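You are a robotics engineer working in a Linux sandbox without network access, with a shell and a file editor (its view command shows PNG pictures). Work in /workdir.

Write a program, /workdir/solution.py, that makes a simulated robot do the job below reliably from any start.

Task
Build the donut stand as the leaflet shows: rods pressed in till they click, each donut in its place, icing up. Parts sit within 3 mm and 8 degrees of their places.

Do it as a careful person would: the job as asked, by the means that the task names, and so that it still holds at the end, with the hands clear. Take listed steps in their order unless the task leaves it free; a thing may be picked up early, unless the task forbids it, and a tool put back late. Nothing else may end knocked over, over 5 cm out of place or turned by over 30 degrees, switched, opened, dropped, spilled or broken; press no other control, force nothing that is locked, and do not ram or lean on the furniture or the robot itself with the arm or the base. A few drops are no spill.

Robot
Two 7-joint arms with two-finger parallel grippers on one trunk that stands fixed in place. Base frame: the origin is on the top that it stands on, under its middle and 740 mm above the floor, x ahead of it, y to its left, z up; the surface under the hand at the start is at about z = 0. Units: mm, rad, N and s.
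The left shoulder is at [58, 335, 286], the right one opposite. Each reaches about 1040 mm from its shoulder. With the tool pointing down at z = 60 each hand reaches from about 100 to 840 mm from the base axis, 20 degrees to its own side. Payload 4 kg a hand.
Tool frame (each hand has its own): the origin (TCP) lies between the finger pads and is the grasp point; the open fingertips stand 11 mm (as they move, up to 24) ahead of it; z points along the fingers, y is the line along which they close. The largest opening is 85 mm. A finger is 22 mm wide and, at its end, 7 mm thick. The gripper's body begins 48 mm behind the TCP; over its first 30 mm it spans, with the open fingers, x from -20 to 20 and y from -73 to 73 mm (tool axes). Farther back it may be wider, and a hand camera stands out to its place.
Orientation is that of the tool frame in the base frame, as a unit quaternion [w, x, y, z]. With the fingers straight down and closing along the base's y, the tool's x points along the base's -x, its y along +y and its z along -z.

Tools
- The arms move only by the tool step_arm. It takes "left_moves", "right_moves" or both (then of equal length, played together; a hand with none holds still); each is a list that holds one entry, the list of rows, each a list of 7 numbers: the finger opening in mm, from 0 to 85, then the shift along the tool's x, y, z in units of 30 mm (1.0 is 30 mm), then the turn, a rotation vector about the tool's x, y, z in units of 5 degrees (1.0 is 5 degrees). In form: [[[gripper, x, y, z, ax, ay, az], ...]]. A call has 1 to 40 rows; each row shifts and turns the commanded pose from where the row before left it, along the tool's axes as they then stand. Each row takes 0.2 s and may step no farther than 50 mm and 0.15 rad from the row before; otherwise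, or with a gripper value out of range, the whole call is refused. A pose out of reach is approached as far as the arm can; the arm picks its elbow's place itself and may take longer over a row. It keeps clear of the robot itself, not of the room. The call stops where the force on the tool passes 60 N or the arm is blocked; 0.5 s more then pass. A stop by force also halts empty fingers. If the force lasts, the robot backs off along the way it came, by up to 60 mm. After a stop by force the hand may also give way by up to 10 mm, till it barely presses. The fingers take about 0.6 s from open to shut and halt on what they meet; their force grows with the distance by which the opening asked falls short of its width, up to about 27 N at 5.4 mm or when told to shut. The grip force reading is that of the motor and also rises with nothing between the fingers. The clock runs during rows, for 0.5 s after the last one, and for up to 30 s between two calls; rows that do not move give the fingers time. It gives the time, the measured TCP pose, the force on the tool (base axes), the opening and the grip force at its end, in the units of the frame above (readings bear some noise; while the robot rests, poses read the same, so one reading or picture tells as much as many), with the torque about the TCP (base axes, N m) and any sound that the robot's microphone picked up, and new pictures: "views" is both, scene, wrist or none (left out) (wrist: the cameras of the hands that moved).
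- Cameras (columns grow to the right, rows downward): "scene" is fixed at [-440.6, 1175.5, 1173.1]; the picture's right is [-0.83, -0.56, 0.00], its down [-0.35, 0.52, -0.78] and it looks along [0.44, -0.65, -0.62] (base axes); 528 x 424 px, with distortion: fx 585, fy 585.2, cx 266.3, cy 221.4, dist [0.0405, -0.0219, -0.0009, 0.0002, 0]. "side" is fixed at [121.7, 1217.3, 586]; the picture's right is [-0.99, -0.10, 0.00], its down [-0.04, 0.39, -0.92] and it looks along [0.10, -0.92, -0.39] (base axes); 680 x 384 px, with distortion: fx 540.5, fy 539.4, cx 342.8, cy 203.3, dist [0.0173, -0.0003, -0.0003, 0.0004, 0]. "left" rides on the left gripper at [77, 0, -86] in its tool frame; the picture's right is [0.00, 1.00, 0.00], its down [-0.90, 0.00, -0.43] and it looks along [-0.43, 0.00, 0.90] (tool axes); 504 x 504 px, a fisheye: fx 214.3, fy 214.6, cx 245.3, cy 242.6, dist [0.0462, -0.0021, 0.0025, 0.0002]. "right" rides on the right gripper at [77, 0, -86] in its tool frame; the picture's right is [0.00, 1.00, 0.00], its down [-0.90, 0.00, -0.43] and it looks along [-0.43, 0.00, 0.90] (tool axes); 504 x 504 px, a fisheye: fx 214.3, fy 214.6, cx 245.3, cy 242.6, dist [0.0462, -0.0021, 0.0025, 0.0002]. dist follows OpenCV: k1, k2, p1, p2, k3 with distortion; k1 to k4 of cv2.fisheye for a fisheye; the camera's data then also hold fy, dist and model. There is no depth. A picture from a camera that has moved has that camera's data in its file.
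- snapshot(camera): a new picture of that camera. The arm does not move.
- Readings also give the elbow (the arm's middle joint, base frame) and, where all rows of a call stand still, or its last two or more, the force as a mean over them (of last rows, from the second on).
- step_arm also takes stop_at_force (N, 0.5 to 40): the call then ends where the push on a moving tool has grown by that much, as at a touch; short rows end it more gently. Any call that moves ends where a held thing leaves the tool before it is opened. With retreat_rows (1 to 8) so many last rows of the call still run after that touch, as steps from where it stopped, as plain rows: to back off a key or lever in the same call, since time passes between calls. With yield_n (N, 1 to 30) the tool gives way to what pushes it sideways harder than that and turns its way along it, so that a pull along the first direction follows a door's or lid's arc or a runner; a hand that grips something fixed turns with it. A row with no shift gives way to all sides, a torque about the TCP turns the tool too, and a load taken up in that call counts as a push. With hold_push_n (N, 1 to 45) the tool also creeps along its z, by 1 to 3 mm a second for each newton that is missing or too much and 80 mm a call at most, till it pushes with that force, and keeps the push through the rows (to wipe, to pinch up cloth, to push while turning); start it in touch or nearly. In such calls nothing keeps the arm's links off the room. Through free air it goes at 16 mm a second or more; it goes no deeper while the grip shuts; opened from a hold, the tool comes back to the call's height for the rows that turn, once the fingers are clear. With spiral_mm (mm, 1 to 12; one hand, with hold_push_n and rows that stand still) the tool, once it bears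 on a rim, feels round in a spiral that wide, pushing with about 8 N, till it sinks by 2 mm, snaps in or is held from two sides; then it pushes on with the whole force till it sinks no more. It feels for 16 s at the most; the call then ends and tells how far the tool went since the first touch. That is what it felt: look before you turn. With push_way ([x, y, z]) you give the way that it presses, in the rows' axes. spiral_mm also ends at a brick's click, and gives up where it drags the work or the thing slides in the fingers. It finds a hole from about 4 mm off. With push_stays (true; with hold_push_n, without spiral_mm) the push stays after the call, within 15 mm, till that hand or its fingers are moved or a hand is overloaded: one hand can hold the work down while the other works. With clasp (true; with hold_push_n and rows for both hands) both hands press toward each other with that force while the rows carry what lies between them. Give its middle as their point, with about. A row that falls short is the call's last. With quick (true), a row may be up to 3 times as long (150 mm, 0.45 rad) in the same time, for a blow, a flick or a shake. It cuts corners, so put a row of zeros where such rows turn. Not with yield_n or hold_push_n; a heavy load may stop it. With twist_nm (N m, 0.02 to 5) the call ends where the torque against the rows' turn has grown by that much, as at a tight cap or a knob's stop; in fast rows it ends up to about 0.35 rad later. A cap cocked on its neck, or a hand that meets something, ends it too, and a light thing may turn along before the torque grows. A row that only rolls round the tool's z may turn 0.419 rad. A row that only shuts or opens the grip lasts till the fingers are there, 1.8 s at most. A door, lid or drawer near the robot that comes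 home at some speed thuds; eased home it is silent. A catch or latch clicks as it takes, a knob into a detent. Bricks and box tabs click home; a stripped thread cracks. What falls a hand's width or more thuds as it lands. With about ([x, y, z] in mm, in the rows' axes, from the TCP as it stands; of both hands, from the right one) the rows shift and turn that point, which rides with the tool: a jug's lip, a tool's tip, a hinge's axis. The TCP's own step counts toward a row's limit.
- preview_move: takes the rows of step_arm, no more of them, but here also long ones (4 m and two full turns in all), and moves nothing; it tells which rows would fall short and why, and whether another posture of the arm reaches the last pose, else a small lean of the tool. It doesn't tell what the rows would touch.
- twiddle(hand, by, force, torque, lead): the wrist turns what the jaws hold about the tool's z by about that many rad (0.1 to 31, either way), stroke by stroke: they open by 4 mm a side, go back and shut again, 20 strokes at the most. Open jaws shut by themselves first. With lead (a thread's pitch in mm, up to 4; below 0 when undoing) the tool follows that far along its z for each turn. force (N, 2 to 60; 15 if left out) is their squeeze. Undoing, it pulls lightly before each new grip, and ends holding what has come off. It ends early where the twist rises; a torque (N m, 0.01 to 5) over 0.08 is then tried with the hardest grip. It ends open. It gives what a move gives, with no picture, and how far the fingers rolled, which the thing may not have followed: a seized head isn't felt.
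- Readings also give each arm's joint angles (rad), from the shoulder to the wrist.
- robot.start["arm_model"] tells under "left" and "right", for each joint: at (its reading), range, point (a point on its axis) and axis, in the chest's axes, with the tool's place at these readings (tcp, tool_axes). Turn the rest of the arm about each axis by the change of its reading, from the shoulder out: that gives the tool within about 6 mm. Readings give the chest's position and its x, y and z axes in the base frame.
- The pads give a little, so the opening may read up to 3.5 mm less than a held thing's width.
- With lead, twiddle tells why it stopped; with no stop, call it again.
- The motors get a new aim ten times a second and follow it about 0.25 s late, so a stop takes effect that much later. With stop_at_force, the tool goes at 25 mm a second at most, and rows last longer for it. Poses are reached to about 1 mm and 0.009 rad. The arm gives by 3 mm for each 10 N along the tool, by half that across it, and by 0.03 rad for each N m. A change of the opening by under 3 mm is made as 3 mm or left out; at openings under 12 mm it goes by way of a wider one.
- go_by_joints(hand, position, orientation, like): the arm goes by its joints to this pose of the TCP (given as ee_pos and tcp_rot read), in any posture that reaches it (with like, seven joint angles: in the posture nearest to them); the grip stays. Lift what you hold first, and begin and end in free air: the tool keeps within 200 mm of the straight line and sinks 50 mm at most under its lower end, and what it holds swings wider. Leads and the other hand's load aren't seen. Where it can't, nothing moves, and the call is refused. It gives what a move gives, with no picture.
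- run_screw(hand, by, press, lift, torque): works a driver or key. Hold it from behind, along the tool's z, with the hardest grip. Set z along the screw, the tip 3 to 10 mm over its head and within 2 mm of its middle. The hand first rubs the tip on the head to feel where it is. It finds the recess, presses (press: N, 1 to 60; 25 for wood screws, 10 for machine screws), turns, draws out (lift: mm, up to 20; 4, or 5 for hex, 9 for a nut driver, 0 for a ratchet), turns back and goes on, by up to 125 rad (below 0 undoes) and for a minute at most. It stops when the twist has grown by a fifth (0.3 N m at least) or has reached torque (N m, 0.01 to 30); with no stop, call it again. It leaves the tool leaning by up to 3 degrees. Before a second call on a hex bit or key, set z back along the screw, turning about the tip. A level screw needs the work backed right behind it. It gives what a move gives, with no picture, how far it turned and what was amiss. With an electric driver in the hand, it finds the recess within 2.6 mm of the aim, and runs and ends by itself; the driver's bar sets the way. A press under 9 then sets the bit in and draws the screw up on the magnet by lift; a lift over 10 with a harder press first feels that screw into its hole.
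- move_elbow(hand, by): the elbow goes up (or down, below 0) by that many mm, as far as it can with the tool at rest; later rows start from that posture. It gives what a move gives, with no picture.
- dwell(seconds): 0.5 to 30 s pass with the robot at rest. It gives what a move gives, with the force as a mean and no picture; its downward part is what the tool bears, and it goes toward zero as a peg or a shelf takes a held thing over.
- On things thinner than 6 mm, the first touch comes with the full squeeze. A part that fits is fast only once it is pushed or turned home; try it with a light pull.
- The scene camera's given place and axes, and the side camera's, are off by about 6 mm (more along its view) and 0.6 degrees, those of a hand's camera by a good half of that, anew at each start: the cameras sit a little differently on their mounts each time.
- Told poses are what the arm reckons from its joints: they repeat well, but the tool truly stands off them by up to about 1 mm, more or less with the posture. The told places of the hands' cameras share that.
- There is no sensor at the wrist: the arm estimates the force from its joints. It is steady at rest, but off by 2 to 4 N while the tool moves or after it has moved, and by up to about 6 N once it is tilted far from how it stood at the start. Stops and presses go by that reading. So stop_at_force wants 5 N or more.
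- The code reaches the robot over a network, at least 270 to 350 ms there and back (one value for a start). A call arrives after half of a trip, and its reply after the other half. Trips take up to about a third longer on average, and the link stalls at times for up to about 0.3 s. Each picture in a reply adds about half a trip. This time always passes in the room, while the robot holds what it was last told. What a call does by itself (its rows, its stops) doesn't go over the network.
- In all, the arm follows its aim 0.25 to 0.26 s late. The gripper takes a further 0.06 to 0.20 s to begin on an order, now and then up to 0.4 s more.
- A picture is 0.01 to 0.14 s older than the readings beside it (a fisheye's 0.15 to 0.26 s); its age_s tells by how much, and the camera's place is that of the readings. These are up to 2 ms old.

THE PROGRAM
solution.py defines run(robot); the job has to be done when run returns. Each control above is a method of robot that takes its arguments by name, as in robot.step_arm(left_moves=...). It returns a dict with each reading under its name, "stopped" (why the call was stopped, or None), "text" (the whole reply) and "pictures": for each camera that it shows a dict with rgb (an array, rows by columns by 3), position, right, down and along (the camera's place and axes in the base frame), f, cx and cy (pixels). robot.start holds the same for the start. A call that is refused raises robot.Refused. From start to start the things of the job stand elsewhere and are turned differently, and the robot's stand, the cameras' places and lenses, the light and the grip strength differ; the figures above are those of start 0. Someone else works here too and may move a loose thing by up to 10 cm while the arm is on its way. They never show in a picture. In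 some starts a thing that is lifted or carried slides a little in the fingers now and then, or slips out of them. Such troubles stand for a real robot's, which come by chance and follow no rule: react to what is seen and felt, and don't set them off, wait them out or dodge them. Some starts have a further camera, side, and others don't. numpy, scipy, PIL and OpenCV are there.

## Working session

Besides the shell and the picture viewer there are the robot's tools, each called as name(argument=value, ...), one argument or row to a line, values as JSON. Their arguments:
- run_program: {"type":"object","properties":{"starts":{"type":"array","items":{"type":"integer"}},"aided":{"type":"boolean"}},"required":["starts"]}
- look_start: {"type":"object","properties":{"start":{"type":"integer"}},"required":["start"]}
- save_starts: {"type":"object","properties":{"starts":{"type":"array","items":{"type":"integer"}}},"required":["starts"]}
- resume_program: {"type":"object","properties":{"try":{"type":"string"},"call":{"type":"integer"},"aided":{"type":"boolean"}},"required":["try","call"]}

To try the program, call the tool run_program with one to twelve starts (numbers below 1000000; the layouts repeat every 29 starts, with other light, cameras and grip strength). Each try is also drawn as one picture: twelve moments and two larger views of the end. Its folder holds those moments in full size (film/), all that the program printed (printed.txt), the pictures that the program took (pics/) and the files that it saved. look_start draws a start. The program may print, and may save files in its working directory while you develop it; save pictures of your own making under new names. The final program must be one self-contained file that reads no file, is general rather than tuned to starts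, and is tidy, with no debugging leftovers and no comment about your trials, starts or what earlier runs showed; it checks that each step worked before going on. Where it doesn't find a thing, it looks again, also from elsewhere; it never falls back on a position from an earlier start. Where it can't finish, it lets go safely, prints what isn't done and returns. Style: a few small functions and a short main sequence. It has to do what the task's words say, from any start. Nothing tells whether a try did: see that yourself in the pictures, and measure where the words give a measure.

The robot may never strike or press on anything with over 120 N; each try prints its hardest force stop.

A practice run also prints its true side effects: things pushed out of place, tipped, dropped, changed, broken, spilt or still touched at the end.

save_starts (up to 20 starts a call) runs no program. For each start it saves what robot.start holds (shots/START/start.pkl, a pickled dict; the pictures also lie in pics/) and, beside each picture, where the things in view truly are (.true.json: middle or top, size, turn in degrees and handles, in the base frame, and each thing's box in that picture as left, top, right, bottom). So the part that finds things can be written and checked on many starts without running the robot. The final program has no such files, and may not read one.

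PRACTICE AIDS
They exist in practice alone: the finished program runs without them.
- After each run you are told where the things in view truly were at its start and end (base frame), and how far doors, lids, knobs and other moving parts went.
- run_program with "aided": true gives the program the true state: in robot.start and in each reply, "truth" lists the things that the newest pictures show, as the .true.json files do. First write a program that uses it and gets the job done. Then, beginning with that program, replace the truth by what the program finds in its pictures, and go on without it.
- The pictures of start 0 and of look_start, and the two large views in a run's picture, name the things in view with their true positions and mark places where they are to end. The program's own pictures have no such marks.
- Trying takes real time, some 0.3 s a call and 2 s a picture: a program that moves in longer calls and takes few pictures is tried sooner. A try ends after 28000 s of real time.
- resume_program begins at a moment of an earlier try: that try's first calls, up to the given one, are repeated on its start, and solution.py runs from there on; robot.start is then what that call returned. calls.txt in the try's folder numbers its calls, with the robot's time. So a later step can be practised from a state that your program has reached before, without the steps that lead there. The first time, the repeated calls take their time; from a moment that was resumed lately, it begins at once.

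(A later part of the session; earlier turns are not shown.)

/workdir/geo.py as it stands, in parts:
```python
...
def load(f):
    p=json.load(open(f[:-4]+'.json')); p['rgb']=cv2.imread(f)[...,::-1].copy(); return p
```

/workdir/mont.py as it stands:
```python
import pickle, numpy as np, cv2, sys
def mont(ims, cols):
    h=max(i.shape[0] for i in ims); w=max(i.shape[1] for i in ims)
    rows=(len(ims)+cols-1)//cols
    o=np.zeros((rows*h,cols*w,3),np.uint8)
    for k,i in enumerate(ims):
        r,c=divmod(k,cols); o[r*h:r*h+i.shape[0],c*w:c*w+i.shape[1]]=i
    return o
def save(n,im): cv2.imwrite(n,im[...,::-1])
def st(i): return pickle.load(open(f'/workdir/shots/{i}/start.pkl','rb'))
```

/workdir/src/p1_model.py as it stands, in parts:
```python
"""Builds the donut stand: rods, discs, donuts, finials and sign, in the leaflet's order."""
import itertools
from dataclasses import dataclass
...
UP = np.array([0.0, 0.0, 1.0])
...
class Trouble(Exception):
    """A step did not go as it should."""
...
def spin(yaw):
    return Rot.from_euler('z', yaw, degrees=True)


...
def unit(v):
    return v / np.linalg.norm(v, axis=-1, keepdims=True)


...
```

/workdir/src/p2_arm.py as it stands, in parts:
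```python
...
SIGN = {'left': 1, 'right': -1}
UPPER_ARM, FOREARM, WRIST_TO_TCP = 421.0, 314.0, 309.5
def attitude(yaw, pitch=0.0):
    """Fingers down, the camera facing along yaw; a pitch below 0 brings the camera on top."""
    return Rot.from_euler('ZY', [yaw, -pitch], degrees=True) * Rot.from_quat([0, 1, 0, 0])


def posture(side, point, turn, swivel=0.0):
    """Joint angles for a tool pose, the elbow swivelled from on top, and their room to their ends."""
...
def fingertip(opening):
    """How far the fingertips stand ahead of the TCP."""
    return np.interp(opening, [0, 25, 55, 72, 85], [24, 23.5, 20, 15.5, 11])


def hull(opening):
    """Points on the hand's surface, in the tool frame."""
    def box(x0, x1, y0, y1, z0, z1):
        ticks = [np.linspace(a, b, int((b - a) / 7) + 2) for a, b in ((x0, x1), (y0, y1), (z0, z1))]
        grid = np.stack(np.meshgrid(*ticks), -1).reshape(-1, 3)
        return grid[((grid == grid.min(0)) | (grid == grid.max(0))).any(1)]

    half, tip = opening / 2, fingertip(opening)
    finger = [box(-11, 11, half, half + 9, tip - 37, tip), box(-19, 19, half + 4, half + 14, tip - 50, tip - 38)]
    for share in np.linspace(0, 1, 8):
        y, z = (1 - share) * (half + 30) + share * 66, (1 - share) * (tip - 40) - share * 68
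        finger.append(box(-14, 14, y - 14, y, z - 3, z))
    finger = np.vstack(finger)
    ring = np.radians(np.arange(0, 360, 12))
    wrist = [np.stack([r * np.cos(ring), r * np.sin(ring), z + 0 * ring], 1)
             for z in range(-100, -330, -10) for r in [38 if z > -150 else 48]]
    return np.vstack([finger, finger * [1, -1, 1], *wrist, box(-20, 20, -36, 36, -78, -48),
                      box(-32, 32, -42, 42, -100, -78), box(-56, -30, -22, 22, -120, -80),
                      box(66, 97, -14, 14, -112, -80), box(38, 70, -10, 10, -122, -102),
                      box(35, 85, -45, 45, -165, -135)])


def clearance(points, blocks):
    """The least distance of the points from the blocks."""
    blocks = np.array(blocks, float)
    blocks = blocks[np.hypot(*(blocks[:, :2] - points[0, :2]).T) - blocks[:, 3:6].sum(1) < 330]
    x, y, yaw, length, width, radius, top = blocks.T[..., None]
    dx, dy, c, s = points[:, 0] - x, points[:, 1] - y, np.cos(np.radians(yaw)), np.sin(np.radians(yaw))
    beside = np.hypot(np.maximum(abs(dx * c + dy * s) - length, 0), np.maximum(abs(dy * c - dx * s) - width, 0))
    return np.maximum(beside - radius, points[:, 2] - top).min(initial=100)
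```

View /workdir/v/a.png

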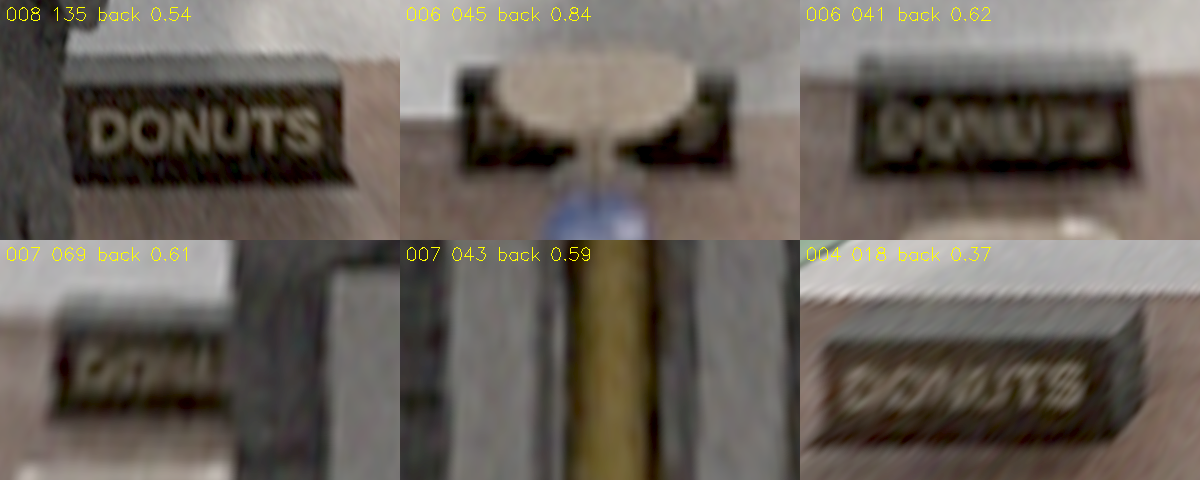

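```bash
cd /workdir
python3 - <<'E'
s=open('/workdir/src/p2_arm.py').read()
a=s.index('def hull'); b=s.index('def clearance')
s=s[:a]+'''def box(x0, x1, y0, y1, z0, z1):
    """Points on a box's surface."""
    ticks = [np.linspace(a, b, int((b - a) / 7) + 2) for a, b in ((x0, x1), (y0, y1), (z0, z1))]
    grid = np.stack(np.meshgrid(*ticks), -1).reshape(-1, 3)
    return grid[((grid == grid.min(0)) | (grid == grid.max(0))).any(1)]


def gripper(opening):
    """The gripper's pieces, as points in the tool frame."""
    half, tip = opening / 2, fingertip(opening)
    knee, root = np.array([0, half + 30, tip - 40]), np.array([0, 66, -68])
    outer = np.vstack([box(-14, 14, -14, 0, -3, 0) + p for p in np.linspace(knee, root, 8)])
    inner = np.vstack([box(-19, 19, 0, 10, -3, 0) + p for p in np.linspace([0, half + 3, tip - 38], [0, 12, -70], 8)])
    finger = [box(-11, 11, half, half + 9, tip - 37, tip), outer, inner]
    return finger + [p * [1, -1, 1] for p in finger] + [box(-20, 20, -36, 36, -78, -48),
                                                        box(-32, 32, -42, 42, -100, -78)]


@functools.cache
def hull(opening):
    """Points all over the hand, its camera and the wrist, in the tool frame."""
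    rim = spin(np.arange(0, 360, 12)[:, None]).apply([1, 0, 0])
    wrist = [rim * (38 if z > -150 else 48) + z * UP for z in range(-100, -330, -10)]
    return np.vstack([*gripper(opening), *wrist, box(-56, -30, -22, 22, -120, -80), box(66, 97, -14, 14, -112, -80),
                      box(38, 70, -10, 10, -122, -102), box(35, 85, -45, 45, -165, -135)])


'''+s[b:]
s+='''def best_posture(side, points, turn):
    """The posture at the first point that keeps most room at all of them, and that room."""
    best = None, -np.inf
    for swivel in (0.0, 0.45, -0.45):
        found = [posture(side, point, turn, swivel) for point in points]
        room = min(0.45, *(r for _, r in found)) - 0.1 * abs(swivel)
        if room > best[1]:
            best = found[0][0], room
        if room > 0.35:
            break
    return best


class Arm:
    """One arm: its last readings, the pose that it was last told, and its camera's mounting error."""

    def __init__(self, robot, side):
        self.robot, self.side = robot, side
        self.read(robot.start)
        self.aim, self.facing, self.opening = self.point, self.turn, 85.0
        self.mounting = np.zeros(6)

    def read(self, reply):
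        w, x, y, z = reply[f'{self.side}_tcp_rot']
        self.point, self.turn = np.array(reply[f'{self.side}_ee_pos'], float), Rot.from_quat([x, y, z, w])
        self.width, self.squeeze = reply[f'{self.side}_gripper_width'], reply[f'{self.side}_finger_force']
        self.force, self.text = np.array(reply[f'{self.side}_wrist_force'], float), reply['text']
        self.stopped = bool(reply['stopped'])

    def step(self, rows, **feel):
        rows = [[float(v) for v in (self.opening, *row)] for row in rows]
        self.read(self.robot.step_arm(**{f'{self.side}_moves': [rows]}, **feel))

    def move(self, point, stride=40, **feel):
        """Goes straight to the point; tells whether it got there without a stop."""
        way = point - self.aim
        count = int(np.clip(np.ceil(np.linalg.norm(way) / stride), 1, 40))
        self.step([[*self.facing.inv().apply(way) / count / 30, 0, 0, 0]] * count, **feel)
        if 'out of reach' in self.text:
            self.aim, self.facing = self.point, self.turn
            raise Trouble(f'the {self.side} hand does not reach {point.round()}')
        self.aim = self.aim + way * np.clip((self.point - self.aim) @ way / (way @ way), 0, 1) if self.stopped else point
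        return not self.stopped

    def grip(self, opening):
        self.opening = opening
        self.step([[0] * 6] * 3)

    def jump(self, point, turn, onward=()):
        """Goes through free air by the joints, into a posture that also suits the onward points."""
        x, y, z, w = turn.as_quat().tolist()
        like = [float(q) for q in best_posture(self.side, [point, *onward], turn)[0]]
        self.read(self.robot.go_by_joints(hand=self.side, position=point.tolist(), orientation=[w, x, y, z], like=like))
        self.aim, self.facing = (self.point, self.turn) if self.stopped else (point, turn)

    def park(self):
        spot = np.array([200.0, 650.0 * SIGN[self.side], 350.0])
        if np.linalg.norm(self.point - spot) > 20:
            self.jump(spot, attitude(-120 * SIGN[self.side]))


'''
open('/workdir/src/p2_arm.py','w').write(s)
m=open('/workdir/src/p1_model.py').read().replace('import itertools','import functools\nimport itertools')
open('/workdir/src/p1_model.py','w').write(m)
E
cat > exp1.py <<'E'
import pickle
def run(robot):
    arms={s:Arm(robot,s) for s in SIGN}
    data=[]
    def shot(arm,tag):
        r=robot.snapshot(camera=arm.side); p=r['pictures'][arm.side]
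        data.append(dict(tag=tag,side=arm.side,pic=p,truth=r.get('truth'),point=arm.point,turn=arm.turn.as_quat(),width=arm.width,like=r[arm.side+'_joint angles']))
    base=[t for t in robot.start['truth'] if 'marble' in t['name']][0]; c=np.array([*base['centre'][:2],24.])
    for a in arms.values(): a.move(np.array([*a.aim[:2],360.]))
    arms['left'].park()
    for side,ys in (('right',(-620,-200)),('left',(220,))):
        a=arms[side]
        for y in ys:
            a.jump(np.array([330.,y,330.]),attitude(180)); shot(a,'survey')
        views=[]
        for pitch in (0,-30):
            ok=[]
            for yaw in range(0,360,15):
                R=attitude(yaw,pitch); hi=c-R.apply([50,0,235]); lo=c-R.apply([50,0,110]) 
                P=lo+R.apply(hull(85)); 
                if best_posture(side,[hi,lo],R)[1]>0.1 and ((435+0.6*P[:,2]-P[:,0])[P[:,2]<275].min()>5) and clearance(P,[(-20,0,0,95,34,0,110),(-100,0,0,100,0,25,2000),(60,330,0,0,0,58,400),(60,-330,0,0,0,58,400)])>15: ok.append((yaw,R,hi,lo))
            n=3 if pitch==0 else 2
            if len(ok)>=n:
                best=max(itertools.combinations(ok,n),key=lambda cb:min(abs((u[0]-v[0]+180)%360-180) for u,v in itertools.combinations(cb,2)))
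                views+=[(pitch,*b) for b in best]
        print(side,[(v[0],v[1]) for v in views])
        for k,(pitch,yaw,R,hi,lo) in enumerate(views):
            try:
                a.jump(hi,R,[lo])
                if k==0: shot(a,'cal')
                a.move(lo); shot(a,'cal'); a.move(hi)
            except (Trouble,robot.Refused) as e: print('!!',yaw,pitch,e)
        a.park()
    pickle.dump(data,open('data.pkl','wb'))
E
cat src/p1_model.py src/p2_arm.py exp1.py > solution.py; python3 -c "import solution"
```

```text
(no output)
```

run_program(
  starts=[30,32,33,34,41,44],
  aided=true,
)

```text
start 30: the program crashed; ended at 21 s after 5 calls; force stops 0; side effects: none; picture: runs/009_start30/film.png
truly, at the start (base frame, mm): marble base middle [266.0, -164.0, 12.0], turned 18.0 degrees; oak disc middle [330.0, -381.0, 26.0], turned -84.0 degrees; strawberry ring donut middle [209.0, 213.0, 18.0], turned -124.0 degrees; vanilla ring donut middle [288.0, 220.0, 18.0], turned -77.0 degrees; chocolate ring donut middle [131.0, 207.0, 18.0], turned -30.0 degrees; horseshoe finial middle [260.0, -393.0, 52.0], turned -84.0 degrees; oak disc middle [338.0, -455.0, 26.0], turned -84.0 degrees; chocolate ring donut middle [137.0, 128.0, 18.0], turned 158.0 degrees; strawberry ring donut middle [216.0, 135.0, 18.0], turned -155.0 degrees; vanilla ring donut middle [295.0, 141.0, 18.0], turned -108.0 degrees; strawberry ring donut middle [223.0, 56.0, 18.0], turned -61.0 degrees; trophy finial middle [268.0, -463.0, 51.0], turned -84.0 degrees; oak disc middle [346.0, -530.0, 26.0], turned -84.0 degrees; vanilla ring donut middle [302.0, 63.0, 18.0], turned 127.0 degrees; chocolate ring donut middle [144.0, 49.0, 18.0], turned 174.0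 degrees; rose finial middle [275.0, -533.0, 51.0], turned -84.0 degrees
truly, at the end (base frame, mm): marble base middle [266.0, -164.0, 12.0], turned 18.0 degrees; oak disc middle [330.0, -381.0, 26.0], turned -84.0 degrees; strawberry ring donut middle [209.0, 213.0, 18.0], turned -124.0 degrees; vanilla ring donut middle [288.0, 220.0, 18.0], turned -77.0 degrees; chocolate ring donut middle [131.0, 207.0, 18.0], turned -30.0 degrees; horseshoe finial middle [260.0, -393.0, 52.0], turned -84.0 degrees; oak disc middle [338.0, -455.0, 26.0], turned -84.0 degrees; chocolate ring donut middle [137.0, 128.0, 18.0], turned 158.0 degrees; strawberry ring donut middle [216.0, 135.0, 18.0], turned -155.0 degrees; vanilla ring donut middle [295.0, 141.0, 18.0], turned -108.0 degrees; strawberry ring donut middle [223.0, 56.0, 18.0], turned -61.0 degrees; trophy finial middle [268.0, -463.0, 51.0], turned -84.0 degrees; oak disc middle [346.0, -530.0, 26.0], turned -84.0 degrees; vanilla ring donut middle [302.0, 63.0, 18.0], turned 127.0 degrees; chocolate ring donut middle [144.0, 49.0, 18.0], turned 174.0 degrees; rose finial middle [275.0, -533.0, 51.0], turned -84.0 degrees
Traceback (most recent call last):
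  File "solution.py", line 234, in run
    a.jump(np.array([330.,y,330.]),attitude(180)); shot(a,'survey')
                                                   ~~~~^^^^^^^^^^^^
  File "solution.py", line 227, in shot
    data.append(dict(tag=tag,side=arm.side,pic=p,truth=r.get('truth'),point=arm.point,turn=arm.turn.as_quat(),width=arm.width,like=r[arm.side+'_joint angles']))
                                                                                                                                   ~^^^^^^^^^^^^^^^^^^^^^^^^^^
KeyError: 'right_joint angles'

start 32: the program crashed; ended at 19 s after 5 calls; force stops 0; side effects: none; picture: runs/009_start32/film.png
truly, at the start (base frame, mm): marble base middle [277.0, -353.0, 12.0], turned -87.0 degrees; oak disc middle [262.0, -557.0, 26.0], turned -90.0 degrees; strawberry ring donut middle [320.0, 14.0, 18.0], turned -129.0 degrees; vanilla ring donut middle [399.0, 14.0, 18.0], turned -82.0 degrees; chocolate ring donut middle [241.0, 14.0, 18.0], turned -35.0 degrees; horseshoe finial middle [192.0, -563.0, 52.0], turned -90.0 degrees; oak disc middle [263.0, -632.0, 26.0], turned -90.0 degrees; chocolate ring donut middle [241.0, -65.0, 18.0], turned 153.0 degrees; strawberry ring donut middle [320.0, -65.0, 18.0], turned -160.0 degrees; vanilla ring donut middle [399.0, -65.0, 18.0], turned -113.0 degrees; strawberry ring donut middle [320.0, -144.0, 18.0], turned -66.0 degrees; trophy finial middle [193.0, -633.0, 51.0], turned -90.0 degrees; oak disc middle [263.0, -707.0, 26.0], turned -90.0 degrees; vanilla ring donut middle [399.0, -144.0, 18.0], turned 122.0 degrees; chocolate ring donut middle [241.0, -144.0, 18.0], turned 169.0 degrees; rose finial middle [193.0, -703.0, 51.0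], turned -90.0 degrees
truly, at the end (base frame, mm): marble base middle [277.0, -353.0, 12.0], turned -87.0 degrees; oak disc middle [262.0, -557.0, 26.0], turned -90.0 degrees; strawberry ring donut middle [320.0, 14.0, 18.0], turned -129.0 degrees; vanilla ring donut middle [399.0, 14.0, 18.0], turned -82.0 degrees; chocolate ring donut middle [241.0, 14.0, 18.0], turned -35.0 degrees; horseshoe finial middle [192.0, -563.0, 52.0], turned -90.0 degrees; oak disc middle [263.0, -632.0, 26.0], turned -90.0 degrees; chocolate ring donut middle [241.0, -65.0, 18.0], turned 153.0 degrees; strawberry ring donut middle [320.0, -65.0, 18.0], turned -160.0 degrees; vanilla ring donut middle [399.0, -65.0, 18.0], turned -113.0 degrees; strawberry ring donut middle [320.0, -144.0, 18.0], turned -66.0 degrees; trophy finial middle [193.0, -633.0, 51.0], turned -90.0 degrees; oak disc middle [263.0, -707.0, 26.0], turned -90.0 degrees; vanilla ring donut middle [399.0, -144.0, 18.0], turned 122.0 degrees; chocolate ring donut middle [241.0, -144.0, 18.0], turned 169.0 degrees; rose finial middle [193.0, -703.0, 51.0], turned -90.0 degrees
Traceback (most recent call last):
  File "solution.py", line 234, in run
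    a.jump(np.array([330.,y,330.]),attitude(180)); shot(a,'survey')
                                                   ~~~~^^^^^^^^^^^^
  File "solution.py", line 227, in shot
    data.append(dict(tag=tag,side=arm.side,pic=p,truth=r.get('truth'),point=arm.point,turn=arm.turn.as_quat(),width=arm.width,like=r[arm.side+'_joint angles']))
                                                                                                                                   ~^^^^^^^^^^^^^^^^^^^^^^^^^^
KeyError: 'right_joint angles'

start 33: the program crashed; ended at 21 s after 5 calls; force stops 0; side effects: none; picture: runs/009_start33/film.png
truly, at the start (base frame, mm): marble base middle [233.0, -538.0, 12.0], turned 19.0 degrees; oak disc middle [317.0, -778.0, 26.0], turned -119.0 degrees; strawberry ring donut middle [303.0, -199.0, 18.0], turned -124.0 degrees; vanilla ring donut middle [381.0, -191.0, 18.0], turned -77.0 degrees; chocolate ring donut middle [224.0, -206.0, 18.0], turned -30.0 degrees; horseshoe finial middle [253.0, -749.0, 52.0], turned -119.0 degrees; oak disc middle [281.0, -844.0, 26.0], turned -119.0 degrees; chocolate ring donut middle [231.0, -285.0, 18.0], turned 158.0 degrees; strawberry ring donut middle [310.0, -277.0, 18.0], turned -155.0 degrees; vanilla ring donut middle [388.0, -270.0, 18.0], turned -108.0 degrees; strawberry ring donut middle [317.0, -356.0, 18.0], turned -61.0 degrees; trophy finial middle [220.0, -810.0, 51.0], turned -119.0 degrees; oak disc middle [245.0, -910.0, 26.0], turned -119.0 degrees; vanilla ring donut middle [396.0, -349.0, 18.0], turned 127.0 degrees; chocolate ring donut middle [238.0, -363.0, 18.0], turned 174.0 degrees; rose finial middle [186.0, -872.0, 51.0], turned -119.0 degrees
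truly, at the end (base frame, mm): marble base middle [233.0, -538.0, 12.0], turned 19.0 degrees; oak disc middle [317.0, -778.0, 26.0], turned -119.0 degrees; strawberry ring donut middle [303.0, -199.0, 18.0], turned -124.0 degrees; vanilla ring donut middle [381.0, -191.0, 18.0], turned -77.0 degrees; chocolate ring donut middle [224.0, -206.0, 18.0], turned -30.0 degrees; horseshoe finial middle [253.0, -749.0, 52.0], turned -119.0 degrees; oak disc middle [281.0, -844.0, 26.0], turned -119.0 degrees; chocolate ring donut middle [231.0, -285.0, 18.0], turned 158.0 degrees; strawberry ring donut middle [310.0, -277.0, 18.0], turned -155.0 degrees; vanilla ring donut middle [388.0, -270.0, 18.0], turned -108.0 degrees; strawberry ring donut middle [317.0, -356.0, 18.0], turned -61.0 degrees; trophy finial middle [220.0, -810.0, 51.0], turned -119.0 degrees; oak disc middle [245.0, -910.0, 26.0], turned -119.0 degrees; vanilla ring donut middle [396.0, -349.0, 18.0], turned 127.0 degrees; chocolate ring donut middle [238.0, -363.0, 18.0], turned 174.0 degrees; rose finial middle [186.0, -872.0, 51.0], turned -119.0 degrees
Traceback (most recent call last):
  File "solution.py", line 234, in run
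    a.jump(np.array([330.,y,330.]),attitude(180)); shot(a,'survey')
                                                   ~~~~^^^^^^^^^^^^
  File "solution.py", line 227, in shot
    data.append(dict(tag=tag,side=arm.side,pic=p,truth=r.get('truth'),point=arm.point,turn=arm.turn.as_quat(),width=arm.width,like=r[arm.side+'_joint angles']))
                                                                                                                                   ~^^^^^^^^^^^^^^^^^^^^^^^^^^
KeyError: 'right_joint angles'

start 34: the program crashed; ended at 20 s after 5 calls; force stops 0; side effects: none; picture: runs/009_start34/film.png
truly, at the start (base frame, mm): marble base middle [236.0, -374.0, 12.0], turned 88.0 degrees; oak disc middle [271.0, -606.0, 26.0], turned -99.0 degrees; strawberry ring donut middle [242.0, 9.0, 18.0], turned -134.0 degrees; vanilla ring donut middle [321.0, 3.0, 18.0], turned -87.0 degrees; chocolate ring donut middle [163.0, 15.0, 18.0], turned -40.0 degrees; horseshoe finial middle [201.0, -599.0, 52.0], turned -99.0 degrees; oak disc middle [259.0, -680.0, 26.0], turned -99.0 degrees; chocolate ring donut middle [157.0, -64.0, 18.0], turned 148.0 degrees; strawberry ring donut middle [236.0, -70.0, 18.0], turned -165.0 degrees; vanilla ring donut middle [315.0, -76.0, 18.0], turned -118.0 degrees; strawberry ring donut middle [230.0, -149.0, 18.0], turned -71.0 degrees; trophy finial middle [189.0, -668.0, 51.0], turned -99.0 degrees; oak disc middle [247.0, -754.0, 26.0], turned -99.0 degrees; vanilla ring donut middle [308.0, -155.0, 18.0], turned 117.0 degrees; chocolate ring donut middle [151.0, -142.0, 18.0], turned 164.0 degrees; rose finial middle [178.0, -738.0, 51.0], turned -99.0 degrees
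truly, at the end (base frame, mm): marble base middle [236.0, -374.0, 12.0], turned 88.0 degrees; oak disc middle [271.0, -606.0, 26.0], turned -99.0 degrees; strawberry ring donut middle [242.0, 9.0, 18.0], turned -134.0 degrees; vanilla ring donut middle [321.0, 3.0, 18.0], turned -87.0 degrees; chocolate ring donut middle [163.0, 15.0, 18.0], turned -40.0 degrees; horseshoe finial middle [201.0, -599.0, 52.0], turned -99.0 degrees; oak disc middle [259.0, -680.0, 26.0], turned -99.0 degrees; chocolate ring donut middle [157.0, -64.0, 18.0], turned 148.0 degrees; strawberry ring donut middle [236.0, -70.0, 18.0], turned -165.0 degrees; vanilla ring donut middle [315.0, -76.0, 18.0], turned -118.0 degrees; strawberry ring donut middle [230.0, -149.0, 18.0], turned -71.0 degrees; trophy finial middle [189.0, -668.0, 51.0], turned -99.0 degrees; oak disc middle [247.0, -754.0, 26.0], turned -99.0 degrees; vanilla ring donut middle [308.0, -155.0, 18.0], turned 117.0 degrees; chocolate ring donut middle [151.0, -142.0, 18.0], turned 164.0 degrees; rose finial middle [178.0, -738.0, 51.0], turned -99.0 degrees
Traceback (most recent call last):
  File "solution.py", line 234, in run
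    a.jump(np.array([330.,y,330.]),attitude(180)); shot(a,'survey')
                                                   ~~~~^^^^^^^^^^^^
  File "solution.py", line 227, in shot
    data.append(dict(tag=tag,side=arm.side,pic=p,truth=r.get('truth'),point=arm.point,turn=arm.turn.as_quat(),width=arm.width,like=r[arm.side+'_joint angles']))
                                                                                                                                   ~^^^^^^^^^^^^^^^^^^^^^^^^^^
KeyError: 'right_joint angles'

start 41: the program crashed; ended at 17 s after 5 calls; force stops 0; side effects: none; picture: runs/009_start41/film.png
truly, at the start (base frame, mm): marble base middle [173.0, 93.0, 12.0], turned -86.0 degrees; oak disc middle [319.0, -179.0, 26.0], turned -110.0 degrees; strawberry ring donut middle [316.0, 472.0, 18.0], turned -127.0 degrees; vanilla ring donut middle [395.0, 474.0, 18.0], turned -80.0 degrees; chocolate ring donut middle [237.0, 470.0, 18.0], turned -33.0 degrees; horseshoe finial middle [252.0, -159.0, 52.0], turned -110.0 degrees; oak disc middle [293.0, -249.0, 26.0], turned -110.0 degrees; chocolate ring donut middle [239.0, 391.0, 18.0], turned 155.0 degrees; strawberry ring donut middle [318.0, 393.0, 18.0], turned -158.0 degrees; vanilla ring donut middle [397.0, 395.0, 18.0], turned -111.0 degrees; strawberry ring donut middle [320.0, 314.0, 18.0], turned -64.0 degrees; trophy finial middle [227.0, -225.0, 51.0], turned -110.0 degrees; oak disc middle [267.0, -319.0, 26.0], turned -110.0 degrees; vanilla ring donut middle [399.0, 316.0, 18.0], turned 124.0 degrees; chocolate ring donut middle [241.0, 312.0, 18.0], turned 171.0 degrees; rose finial middle [203.0, -291.0, 51.0], turned -110.0 degrees
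truly, at the end (base frame, mm): marble base middle [173.0, 93.0, 12.0], turned -86.0 degrees; oak disc middle [319.0, -179.0, 26.0], turned -110.0 degrees; strawberry ring donut middle [316.0, 472.0, 18.0], turned -127.0 degrees; vanilla ring donut middle [395.0, 474.0, 18.0], turned -80.0 degrees; chocolate ring donut middle [237.0, 470.0, 18.0], turned -33.0 degrees; horseshoe finial middle [252.0, -159.0, 52.0], turned -110.0 degrees; oak disc middle [293.0, -249.0, 26.0], turned -110.0 degrees; chocolate ring donut middle [239.0, 391.0, 18.0], turned 155.0 degrees; strawberry ring donut middle [318.0, 393.0, 18.0], turned -158.0 degrees; vanilla ring donut middle [397.0, 395.0, 18.0], turned -111.0 degrees; strawberry ring donut middle [320.0, 314.0, 18.0], turned -64.0 degrees; trophy finial middle [227.0, -225.0, 51.0], turned -110.0 degrees; oak disc middle [267.0, -319.0, 26.0], turned -110.0 degrees; vanilla ring donut middle [399.0, 316.0, 18.0], turned 124.0 degrees; chocolate ring donut middle [241.0, 312.0, 18.0], turned 171.0 degrees; rose finial middle [203.0, -291.0, 51.0], turned -110.0 degrees
Traceback (most recent call last):
  File "solution.py", line 234, in run
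    a.jump(np.array([330.,y,330.]),attitude(180)); shot(a,'survey')
                                                   ~~~~^^^^^^^^^^^^
  File "solution.py", line 227, in shot
    data.append(dict(tag=tag,side=arm.side,pic=p,truth=r.get('truth'),point=arm.point,turn=arm.turn.as_quat(),width=arm.width,like=r[arm.side+'_joint angles']))
                                                                                                                                   ~^^^^^^^^^^^^^^^^^^^^^^^^^^
KeyError: 'right_joint angles'

start 44: the program crashed; ended at 2 s after 1 calls; force stops 0; side effects: none; picture: runs/009_start44/film.png
truly, at the start (base frame, mm): marble base middle [354.0, -359.0, 12.0], turned -88.0 degrees; oak disc middle [278.0, -616.0, 26.0], turned -104.0 degrees; strawberry ring donut middle [299.0, 23.0, 18.0], turned -128.0 degrees; vanilla ring donut middle [378.0, 25.0, 18.0], turned -81.0 degrees; chocolate ring donut middle [221.0, 21.0, 18.0], turned -34.0 degrees; horseshoe finial middle [209.0, -603.0, 52.0], turned -104.0 degrees; oak disc middle [259.0, -689.0, 26.0], turned -104.0 degrees; chocolate ring donut middle [222.0, -57.0, 18.0], turned 154.0 degrees; strawberry ring donut middle [301.0, -56.0, 18.0], turned -159.0 degrees; vanilla ring donut middle [380.0, -54.0, 18.0], turned -112.0 degrees; strawberry ring donut middle [303.0, -135.0, 18.0], turned -65.0 degrees; trophy finial middle [192.0, -671.0, 51.0], turned -104.0 degrees; oak disc middle [241.0, -761.0, 26.0], turned -104.0 degrees; vanilla ring donut middle [382.0, -133.0, 18.0], turned 123.0 degrees; chocolate ring donut middle [224.0, -136.0, 18.0], turned 170.0 degrees; rose finial middle [174.0, -739.0, 51.0], turned -104.0 degrees
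truly, at the end (base frame, mm): marble base middle [354.0, -359.0, 12.0], turned -88.0 degrees; oak disc middle [278.0, -616.0, 26.0], turned -104.0 degrees; strawberry ring donut middle [299.0, 23.0, 18.0], turned -128.0 degrees; vanilla ring donut middle [378.0, 25.0, 18.0], turned -81.0 degrees; chocolate ring donut middle [221.0, 21.0, 18.0], turned -34.0 degrees; horseshoe finial middle [209.0, -603.0, 52.0], turned -104.0 degrees; oak disc middle [259.0, -689.0, 26.0], turned -104.0 degrees; chocolate ring donut middle [222.0, -57.0, 18.0], turned 154.0 degrees; strawberry ring donut middle [301.0, -56.0, 18.0], turned -159.0 degrees; vanilla ring donut middle [380.0, -54.0, 18.0], turned -112.0 degrees; strawberry ring donut middle [303.0, -135.0, 18.0], turned -65.0 degrees; trophy finial middle [192.0, -671.0, 51.0], turned -104.0 degrees; oak disc middle [241.0, -761.0, 26.0], turned -104.0 degrees; vanilla ring donut middle [382.0, -133.0, 18.0], turned 123.0 degrees; chocolate ring donut middle [224.0, -136.0, 18.0], turned 170.0 degrees; rose finial middle [174.0, -739.0, 51.0], turned -104.0 degrees
Traceback (most recent call last):
  File "solution.py", line 229, in run
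    for a in arms.values(): a.move(np.array([*a.aim[:2],360.]))
                            ~~~~~~^^^^^^^^^^^^^^^^^^^^^^^^^^^^^
  File "solution.py", line 200, in move
    raise Trouble(f'the {self.side} hand does not reach {point.round()}')
<run_path>.Trouble: the left hand does not reach [536. -90. 360.]
```

```bash
cd /workdir && python3 - <<'E'
s=open('/workdir/src/p2_arm.py').read()
s=s.replace('''class Arm:''','''def aloft(side, point, turn, height):
    """The point raised to travel height, and drawn toward the shoulder if it is far out."""
    high = np.array([point[0], point[1], max(height, point[2])])
    wrist = high - WRIST_TO_TCP * turn.apply(UP) - [60, 330 * SIGN[side], 286]
    excess = np.hypot(*wrist[:2]) - np.sqrt(650 ** 2 - wrist[2] ** 2)
    return high - max(0, excess) * unit(wrist * [1, 1, 0])


class Arm:''')
open('/workdir/src/p2_arm.py','w').write(s)
t=open('exp1.py').read().replace(",like=r[arm.side+'_joint angles']","").replace("a.move(np.array([*a.aim[:2],360.]))","a.move(aloft(a.side,a.aim,a.facing,300)+[0,0,.1])")
open('exp1.py','w').write(t)
E
cat src/p1_model.py src/p2_arm.py exp1.py > solution.py
```

```text
(no output)
```

run_program(
  starts=[44],
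  aided=true,
)

```text
start 44: the program ran to its end; ended at 134 s after 41 calls; force stops 0; side effects: none; picture: runs/010_start44/film.png
truly, at the start (base frame, mm): marble base middle [354.0, -359.0, 12.0], turned -88.0 degrees; oak disc middle [278.0, -616.0, 26.0], turned -104.0 degrees; strawberry ring donut middle [299.0, 23.0, 18.0], turned -128.0 degrees; vanilla ring donut middle [378.0, 25.0, 18.0], turned -81.0 degrees; chocolate ring donut middle [221.0, 21.0, 18.0], turned -34.0 degrees; horseshoe finial middle [209.0, -603.0, 52.0], turned -104.0 degrees; oak disc middle [259.0, -689.0, 26.0], turned -104.0 degrees; chocolate ring donut middle [222.0, -57.0, 18.0], turned 154.0 degrees; strawberry ring donut middle [301.0, -56.0, 18.0], turned -159.0 degrees; vanilla ring donut middle [380.0, -54.0, 18.0], turned -112.0 degrees; strawberry ring donut middle [303.0, -135.0, 18.0], turned -65.0 degrees; trophy finial middle [192.0, -671.0, 51.0], turned -104.0 degrees; oak disc middle [241.0, -761.0, 26.0], turned -104.0 degrees; vanilla ring donut middle [382.0, -133.0, 18.0], turned 123.0 degrees; chocolate ring donut middle [224.0, -136.0, 18.0], turned 170.0 degrees; rose finial middle [174.0, -739.0, 51.0], turned -104.0 degrees
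truly, at the end (base frame, mm): marble base middle [354.0, -359.0, 12.0], turned -88.0 degrees; oak disc middle [278.0, -616.0, 26.0], turned -104.0 degrees; strawberry ring donut middle [299.0, 23.0, 18.0], turned -128.0 degrees; vanilla ring donut middle [378.0, 25.0, 18.0], turned -81.0 degrees; chocolate ring donut middle [221.0, 21.0, 18.0], turned -34.0 degrees; horseshoe finial middle [209.0, -603.0, 52.0], turned -104.0 degrees; oak disc middle [259.0, -689.0, 26.0], turned -104.0 degrees; chocolate ring donut middle [222.0, -57.0, 18.0], turned 154.0 degrees; strawberry ring donut middle [301.0, -56.0, 18.0], turned -159.0 degrees; vanilla ring donut middle [380.0, -54.0, 18.0], turned -112.0 degrees; strawberry ring donut middle [303.0, -135.0, 18.0], turned -65.0 degrees; trophy finial middle [192.0, -671.0, 51.0], turned -104.0 degrees; oak disc middle [241.0, -761.0, 26.0], turned -104.0 degrees; vanilla ring donut middle [382.0, -133.0, 18.0], turned 123.0 degrees; chocolate ring donut middle [224.0, -136.0, 18.0], turned 170.0 degrees; rose finial middle [174.0, -739.0, 51.0], turned -104.0 degrees
right [(0, 0), (0, 120), (0, 240), (-30, 60), (-30, 240)]
left [(-30, 45), (-30, 150)]
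```

```bash
ls /workdir/runs/010_start44
```

```text
calls.txt
data.pkl
film
film.png
pics
printed.txt
solution.py
```

run_program(
  starts=[30,33,34,41,37,54],
  aided=true,
)

```text
start 30: the program ran to its end; ended at 184 s after 53 calls; force stops 0; side effects: none; picture: runs/011_start30/film.png
truly, at the start (base frame, mm): marble base middle [266.0, -164.0, 12.0], turned 18.0 degrees; oak disc middle [330.0, -381.0, 26.0], turned -84.0 degrees; strawberry ring donut middle [209.0, 213.0, 18.0], turned -124.0 degrees; vanilla ring donut middle [288.0, 220.0, 18.0], turned -77.0 degrees; chocolate ring donut middle [131.0, 207.0, 18.0], turned -30.0 degrees; horseshoe finial middle [260.0, -393.0, 52.0], turned -84.0 degrees; oak disc middle [338.0, -455.0, 26.0], turned -84.0 degrees; chocolate ring donut middle [137.0, 128.0, 18.0], turned 158.0 degrees; strawberry ring donut middle [216.0, 135.0, 18.0], turned -155.0 degrees; vanilla ring donut middle [295.0, 141.0, 18.0], turned -108.0 degrees; strawberry ring donut middle [223.0, 56.0, 18.0], turned -61.0 degrees; trophy finial middle [268.0, -463.0, 51.0], turned -84.0 degrees; oak disc middle [346.0, -530.0, 26.0], turned -84.0 degrees; vanilla ring donut middle [302.0, 63.0, 18.0], turned 127.0 degrees; chocolate ring donut middle [144.0, 49.0, 18.0], turned 174.0 degrees; rose finial middle [275.0, -533.0, 51.0], turned -84.0 degrees
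truly, at the end (base frame, mm): marble base middle [266.0, -164.0, 12.0], turned 18.0 degrees; oak disc middle [330.0, -381.0, 26.0], turned -84.0 degrees; strawberry ring donut middle [209.0, 213.0, 18.0], turned -124.0 degrees; vanilla ring donut middle [288.0, 220.0, 18.0], turned -77.0 degrees; chocolate ring donut middle [131.0, 207.0, 18.0], turned -30.0 degrees; horseshoe finial middle [260.0, -393.0, 52.0], turned -84.0 degrees; oak disc middle [338.0, -455.0, 26.0], turned -84.0 degrees; chocolate ring donut middle [137.0, 128.0, 18.0], turned 158.0 degrees; strawberry ring donut middle [216.0, 135.0, 18.0], turned -155.0 degrees; vanilla ring donut middle [295.0, 141.0, 18.0], turned -108.0 degrees; strawberry ring donut middle [223.0, 56.0, 18.0], turned -61.0 degrees; trophy finial middle [268.0, -463.0, 51.0], turned -84.0 degrees; oak disc middle [346.0, -530.0, 26.0], turned -84.0 degrees; vanilla ring donut middle [302.0, 63.0, 18.0], turned 127.0 degrees; chocolate ring donut middle [144.0, 49.0, 18.0], turned 174.0 degrees; rose finial middle [275.0, -533.0, 51.0], turned -84.0 degrees
right [(0, 0), (0, 120), (0, 240), (-30, 105), (-30, 285)]
left [(0, 0), (0, 120), (0, 240), (-30, 15), (-30, 180)]

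start 33: the program ran to its end; ended at 130 s after 41 calls; force stops 0; side effects: none; picture: runs/011_start33/film.png
truly, at the start (base frame, mm): marble base middle [233.0, -538.0, 12.0], turned 19.0 degrees; oak disc middle [317.0, -778.0, 26.0], turned -119.0 degrees; strawberry ring donut middle [303.0, -199.0, 18.0], turned -124.0 degrees; vanilla ring donut middle [381.0, -191.0, 18.0], turned -77.0 degrees; chocolate ring donut middle [224.0, -206.0, 18.0], turned -30.0 degrees; horseshoe finial middle [253.0, -749.0, 52.0], turned -119.0 degrees; oak disc middle [281.0, -844.0, 26.0], turned -119.0 degrees; chocolate ring donut middle [231.0, -285.0, 18.0], turned 158.0 degrees; strawberry ring donut middle [310.0, -277.0, 18.0], turned -155.0 degrees; vanilla ring donut middle [388.0, -270.0, 18.0], turned -108.0 degrees; strawberry ring donut middle [317.0, -356.0, 18.0], turned -61.0 degrees; trophy finial middle [220.0, -810.0, 51.0], turned -119.0 degrees; oak disc middle [245.0, -910.0, 26.0], turned -119.0 degrees; vanilla ring donut middle [396.0, -349.0, 18.0], turned 127.0 degrees; chocolate ring donut middle [238.0, -363.0, 18.0], turned 174.0 degrees; rose finial middle [186.0, -872.0, 51.0], turned -119.0 degrees
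truly, at the end (base frame, mm): marble base middle [233.0, -538.0, 12.0], turned 19.0 degrees; oak disc middle [317.0, -778.0, 26.0], turned -119.0 degrees; strawberry ring donut middle [303.0, -199.0, 18.0], turned -124.0 degrees; vanilla ring donut middle [381.0, -191.0, 18.0], turned -77.0 degrees; chocolate ring donut middle [224.0, -206.0, 18.0], turned -30.0 degrees; horseshoe finial middle [253.0, -749.0, 52.0], turned -119.0 degrees; oak disc middle [281.0, -844.0, 26.0], turned -119.0 degrees; chocolate ring donut middle [231.0, -285.0, 18.0], turned 158.0 degrees; strawberry ring donut middle [310.0, -277.0, 18.0], turned -155.0 degrees; vanilla ring donut middle [388.0, -270.0, 18.0], turned -108.0 degrees; strawberry ring donut middle [317.0, -356.0, 18.0], turned -61.0 degrees; trophy finial middle [220.0, -810.0, 51.0], turned -119.0 degrees; oak disc middle [245.0, -910.0, 26.0], turned -119.0 degrees; vanilla ring donut middle [396.0, -349.0, 18.0], turned 127.0 degrees; chocolate ring donut middle [238.0, -363.0, 18.0], turned 174.0 degrees; rose finial middle [186.0, -872.0, 51.0], turned -119.0 degrees
right [(0, 0), (0, 120), (0, 240), (-30, 30), (-30, 210)]
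left [(-30, 60), (-30, 90)]

start 34: the program ran to its end; ended at 139 s after 41 calls; force stops 0; side effects: none; picture: runs/011_start34/film.png
truly, at the start (base frame, mm): marble base middle [236.0, -374.0, 12.0], turned 88.0 degrees; oak disc middle [271.0, -606.0, 26.0], turned -99.0 degrees; strawberry ring donut middle [242.0, 9.0, 18.0], turned -134.0 degrees; vanilla ring donut middle [321.0, 3.0, 18.0], turned -87.0 degrees; chocolate ring donut middle [163.0, 15.0, 18.0], turned -40.0 degrees; horseshoe finial middle [201.0, -599.0, 52.0], turned -99.0 degrees; oak disc middle [259.0, -680.0, 26.0], turned -99.0 degrees; chocolate ring donut middle [157.0, -64.0, 18.0], turned 148.0 degrees; strawberry ring donut middle [236.0, -70.0, 18.0], turned -165.0 degrees; vanilla ring donut middle [315.0, -76.0, 18.0], turned -118.0 degrees; strawberry ring donut middle [230.0, -149.0, 18.0], turned -71.0 degrees; trophy finial middle [189.0, -668.0, 51.0], turned -99.0 degrees; oak disc middle [247.0, -754.0, 26.0], turned -99.0 degrees; vanilla ring donut middle [308.0, -155.0, 18.0], turned 117.0 degrees; chocolate ring donut middle [151.0, -142.0, 18.0], turned 164.0 degrees; rose finial middle [178.0, -738.0, 51.0], turned -99.0 degrees
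truly, at the end (base frame, mm): marble base middle [236.0, -374.0, 12.0], turned 88.0 degrees; oak disc middle [271.0, -606.0, 26.0], turned -99.0 degrees; strawberry ring donut middle [242.0, 9.0, 18.0], turned -134.0 degrees; vanilla ring donut middle [321.0, 3.0, 18.0], turned -87.0 degrees; chocolate ring donut middle [163.0, 15.0, 18.0], turned -40.0 degrees; horseshoe finial middle [201.0, -599.0, 52.0], turned -99.0 degrees; oak disc middle [259.0, -680.0, 26.0], turned -99.0 degrees; chocolate ring donut middle [157.0, -64.0, 18.0], turned 148.0 degrees; strawberry ring donut middle [236.0, -70.0, 18.0], turned -165.0 degrees; vanilla ring donut middle [315.0, -76.0, 18.0], turned -118.0 degrees; strawberry ring donut middle [230.0, -149.0, 18.0], turned -71.0 degrees; trophy finial middle [189.0, -668.0, 51.0], turned -99.0 degrees; oak disc middle [247.0, -754.0, 26.0], turned -99.0 degrees; vanilla ring donut middle [308.0, -155.0, 18.0], turned 117.0 degrees; chocolate ring donut middle [151.0, -142.0, 18.0], turned 164.0 degrees; rose finial middle [178.0, -738.0, 51.0], turned -99.0 degrees
right [(0, 0), (0, 60), (0, 285), (-30, 60), (-30, 240)]
left [(-30, 45), (-30, 105)]

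start 41: the program ran to its end; ended at 163 s after 50 calls; force stops 0; side effects: none; picture: runs/011_start41/film.png
truly, at the start (base frame, mm): marble base middle [173.0, 93.0, 12.0], turned -86.0 degrees; oak disc middle [319.0, -179.0, 26.0], turned -110.0 degrees; strawberry ring donut middle [316.0, 472.0, 18.0], turned -127.0 degrees; vanilla ring donut middle [395.0, 474.0, 18.0], turned -80.0 degrees; chocolate ring donut middle [237.0, 470.0, 18.0], turned -33.0 degrees; horseshoe finial middle [252.0, -159.0, 52.0], turned -110.0 degrees; oak disc middle [293.0, -249.0, 26.0], turned -110.0 degrees; chocolate ring donut middle [239.0, 391.0, 18.0], turned 155.0 degrees; strawberry ring donut middle [318.0, 393.0, 18.0], turned -158.0 degrees; vanilla ring donut middle [397.0, 395.0, 18.0], turned -111.0 degrees; strawberry ring donut middle [320.0, 314.0, 18.0], turned -64.0 degrees; trophy finial middle [227.0, -225.0, 51.0], turned -110.0 degrees; oak disc middle [267.0, -319.0, 26.0], turned -110.0 degrees; vanilla ring donut middle [399.0, 316.0, 18.0], turned 124.0 degrees; chocolate ring donut middle [241.0, 312.0, 18.0], turned 171.0 degrees; rose finial middle [203.0, -291.0, 51.0], turned -110.0 degrees
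truly, at the end (base frame, mm): marble base middle [173.0, 93.0, 12.0], turned -86.0 degrees; oak disc middle [319.0, -179.0, 26.0], turned -110.0 degrees; strawberry ring donut middle [316.0, 472.0, 18.0], turned -127.0 degrees; vanilla ring donut middle [395.0, 474.0, 18.0], turned -80.0 degrees; chocolate ring donut middle [237.0, 470.0, 18.0], turned -33.0 degrees; horseshoe finial middle [252.0, -159.0, 52.0], turned -110.0 degrees; oak disc middle [293.0, -249.0, 26.0], turned -110.0 degrees; chocolate ring donut middle [239.0, 391.0, 18.0], turned 155.0 degrees; strawberry ring donut middle [318.0, 393.0, 18.0], turned -158.0 degrees; vanilla ring donut middle [397.0, 395.0, 18.0], turned -111.0 degrees; strawberry ring donut middle [320.0, 314.0, 18.0], turned -64.0 degrees; trophy finial middle [227.0, -225.0, 51.0], turned -110.0 degrees; oak disc middle [267.0, -319.0, 26.0], turned -110.0 degrees; vanilla ring donut middle [399.0, 316.0, 18.0], turned 124.0 degrees; chocolate ring donut middle [241.0, 312.0, 18.0], turned 171.0 degrees; rose finial middle [203.0, -291.0, 51.0], turned -110.0 degrees
right [(0, 0), (0, 120), (0, 240), (-30, 150), (-30, 330)]
!! 150 -30 it found no way there; nothing moved
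left [(0, 0), (0, 120), (0, 240), (-30, 45), (-30, 270)]

start 37: the program ran to its end; ended at 180 s after 53 calls; force stops 0; side effects: none; picture: runs/011_start37/film.png
truly, at the start (base frame, mm): marble base middle [318.0, 101.0, 12.0], turned -89.0 degrees; oak disc middle [266.0, -162.0, 26.0], turned -77.0 degrees; strawberry ring donut middle [309.0, 467.0, 18.0], turned -127.0 degrees; vanilla ring donut middle [388.0, 470.0, 18.0], turned -80.0 degrees; chocolate ring donut middle [230.0, 465.0, 18.0], turned -33.0 degrees; horseshoe finial middle [199.0, -183.0, 52.0], turned -77.0 degrees; oak disc middle [283.0, -235.0, 26.0], turned -77.0 degrees; chocolate ring donut middle [232.0, 386.0, 18.0], turned 155.0 degrees; strawberry ring donut middle [311.0, 388.0, 18.0], turned -158.0 degrees; vanilla ring donut middle [390.0, 391.0, 18.0], turned -111.0 degrees; strawberry ring donut middle [314.0, 309.0, 18.0], turned -64.0 degrees; trophy finial middle [215.0, -251.0, 51.0], turned -77.0 degrees; oak disc middle [300.0, -308.0, 26.0], turned -77.0 degrees; vanilla ring donut middle [393.0, 312.0, 18.0], turned 124.0 degrees; chocolate ring donut middle [235.0, 307.0, 18.0], turned 171.0 degrees; rose finial middle [231.0, -320.0, 51.0], turned -77.0 degrees
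truly, at the end (base frame, mm): marble base middle [318.0, 101.0, 12.0], turned -89.0 degrees; oak disc middle [266.0, -162.0, 26.0], turned -77.0 degrees; strawberry ring donut middle [309.0, 467.0, 18.0], turned -127.0 degrees; vanilla ring donut middle [388.0, 470.0, 18.0], turned -80.0 degrees; chocolate ring donut middle [230.0, 465.0, 18.0], turned -33.0 degrees; horseshoe finial middle [199.0, -183.0, 52.0], turned -77.0 degrees; oak disc middle [283.0, -235.0, 26.0], turned -77.0 degrees; chocolate ring donut middle [232.0, 386.0, 18.0], turned 155.0 degrees; strawberry ring donut middle [311.0, 388.0, 18.0], turned -158.0 degrees; vanilla ring donut middle [390.0, 391.0, 18.0], turned -111.0 degrees; strawberry ring donut middle [314.0, 309.0, 18.0], turned -64.0 degrees; trophy finial middle [215.0, -251.0, 51.0], turned -77.0 degrees; oak disc middle [300.0, -308.0, 26.0], turned -77.0 degrees; vanilla ring donut middle [393.0, 312.0, 18.0], turned 124.0 degrees; chocolate ring donut middle [235.0, 307.0, 18.0], turned 171.0 degrees; rose finial middle [231.0, -320.0, 51.0], turned -77.0 degrees
right [(0, 0), (0, 120), (0, 240), (-30, 165), (-30, 345)]
left [(0, 0), (0, 120), (0, 240), (-30, 30), (-30, 210)]

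start 54: the program ran to its end; ended at 188 s after 53 calls; force stops 0; side effects: none; picture: runs/011_start54/film.png
truly, at the start (base frame, mm): marble base middle [350.0, 35.0, 12.0], turned 104.0 degrees; oak disc middle [293.0, -193.0, 26.0], turned -89.0 degrees; strawberry ring donut middle [304.0, 415.0, 18.0], turned -129.0 degrees; vanilla ring donut middle [383.0, 415.0, 18.0], turned -82.0 degrees; chocolate ring donut middle [225.0, 416.0, 18.0], turned -35.0 degrees; horseshoe finial middle [223.0, -199.0, 52.0], turned -89.0 degrees; oak disc middle [294.0, -268.0, 26.0], turned -89.0 degrees; chocolate ring donut middle [224.0, 337.0, 18.0], turned 153.0 degrees; strawberry ring donut middle [303.0, 336.0, 18.0], turned -160.0 degrees; vanilla ring donut middle [382.0, 336.0, 18.0], turned -113.0 degrees; strawberry ring donut middle [303.0, 257.0, 18.0], turned -66.0 degrees; trophy finial middle [224.0, -269.0, 51.0], turned -89.0 degrees; oak disc middle [295.0, -343.0, 26.0], turned -89.0 degrees; vanilla ring donut middle [381.0, 257.0, 18.0], turned 122.0 degrees; chocolate ring donut middle [224.0, 258.0, 18.0], turned 169.0 degrees; rose finial middle [225.0, -339.0, 51.0], turned -89.0 degrees
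truly, at the end (base frame, mm): marble base middle [350.0, 35.0, 12.0], turned 104.0 degrees; oak disc middle [293.0, -193.0, 26.0], turned -89.0 degrees; strawberry ring donut middle [304.0, 415.0, 18.0], turned -129.0 degrees; vanilla ring donut middle [383.0, 415.0, 18.0], turned -82.0 degrees; chocolate ring donut middle [225.0, 416.0, 18.0], turned -35.0 degrees; horseshoe finial middle [223.0, -199.0, 52.0], turned -89.0 degrees; oak disc middle [294.0, -268.0, 26.0], turned -89.0 degrees; chocolate ring donut middle [224.0, 337.0, 18.0], turned 153.0 degrees; strawberry ring donut middle [303.0, 336.0, 18.0], turned -160.0 degrees; vanilla ring donut middle [382.0, 336.0, 18.0], turned -113.0 degrees; strawberry ring donut middle [303.0, 257.0, 18.0], turned -66.0 degrees; trophy finial middle [224.0, -269.0, 51.0], turned -89.0 degrees; oak disc middle [295.0, -343.0, 26.0], turned -89.0 degrees; vanilla ring donut middle [381.0, 257.0, 18.0], turned 122.0 degrees; chocolate ring donut middle [224.0, 258.0, 18.0], turned 169.0 degrees; rose finial middle [225.0, -339.0, 51.0], turned -89.0 degrees
right [(0, 0), (0, 120), (0, 240), (-30, 120), (-30, 300)]
left [(0, 0), (0, 120), (0, 240), (-30, 45), (-30, 225)]
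```

```bash
cd /workdir; python3 -c "
from mont import *
import glob
o=[]
for f in sorted(glob.glob('runs/01[01]_start*/data.pkl'))[:4]:
    D=pickle.load(open(f,'rb')); o+=[d['pic']['rgb'] for d in D if d['tag']=='survey']
save('v/a.png',cv2.resize(mont(o,3),None,fx=.9,fy=.9,interpolation=cv2.INTER_AREA)[:1370])
"
```

```text
(no output)
```

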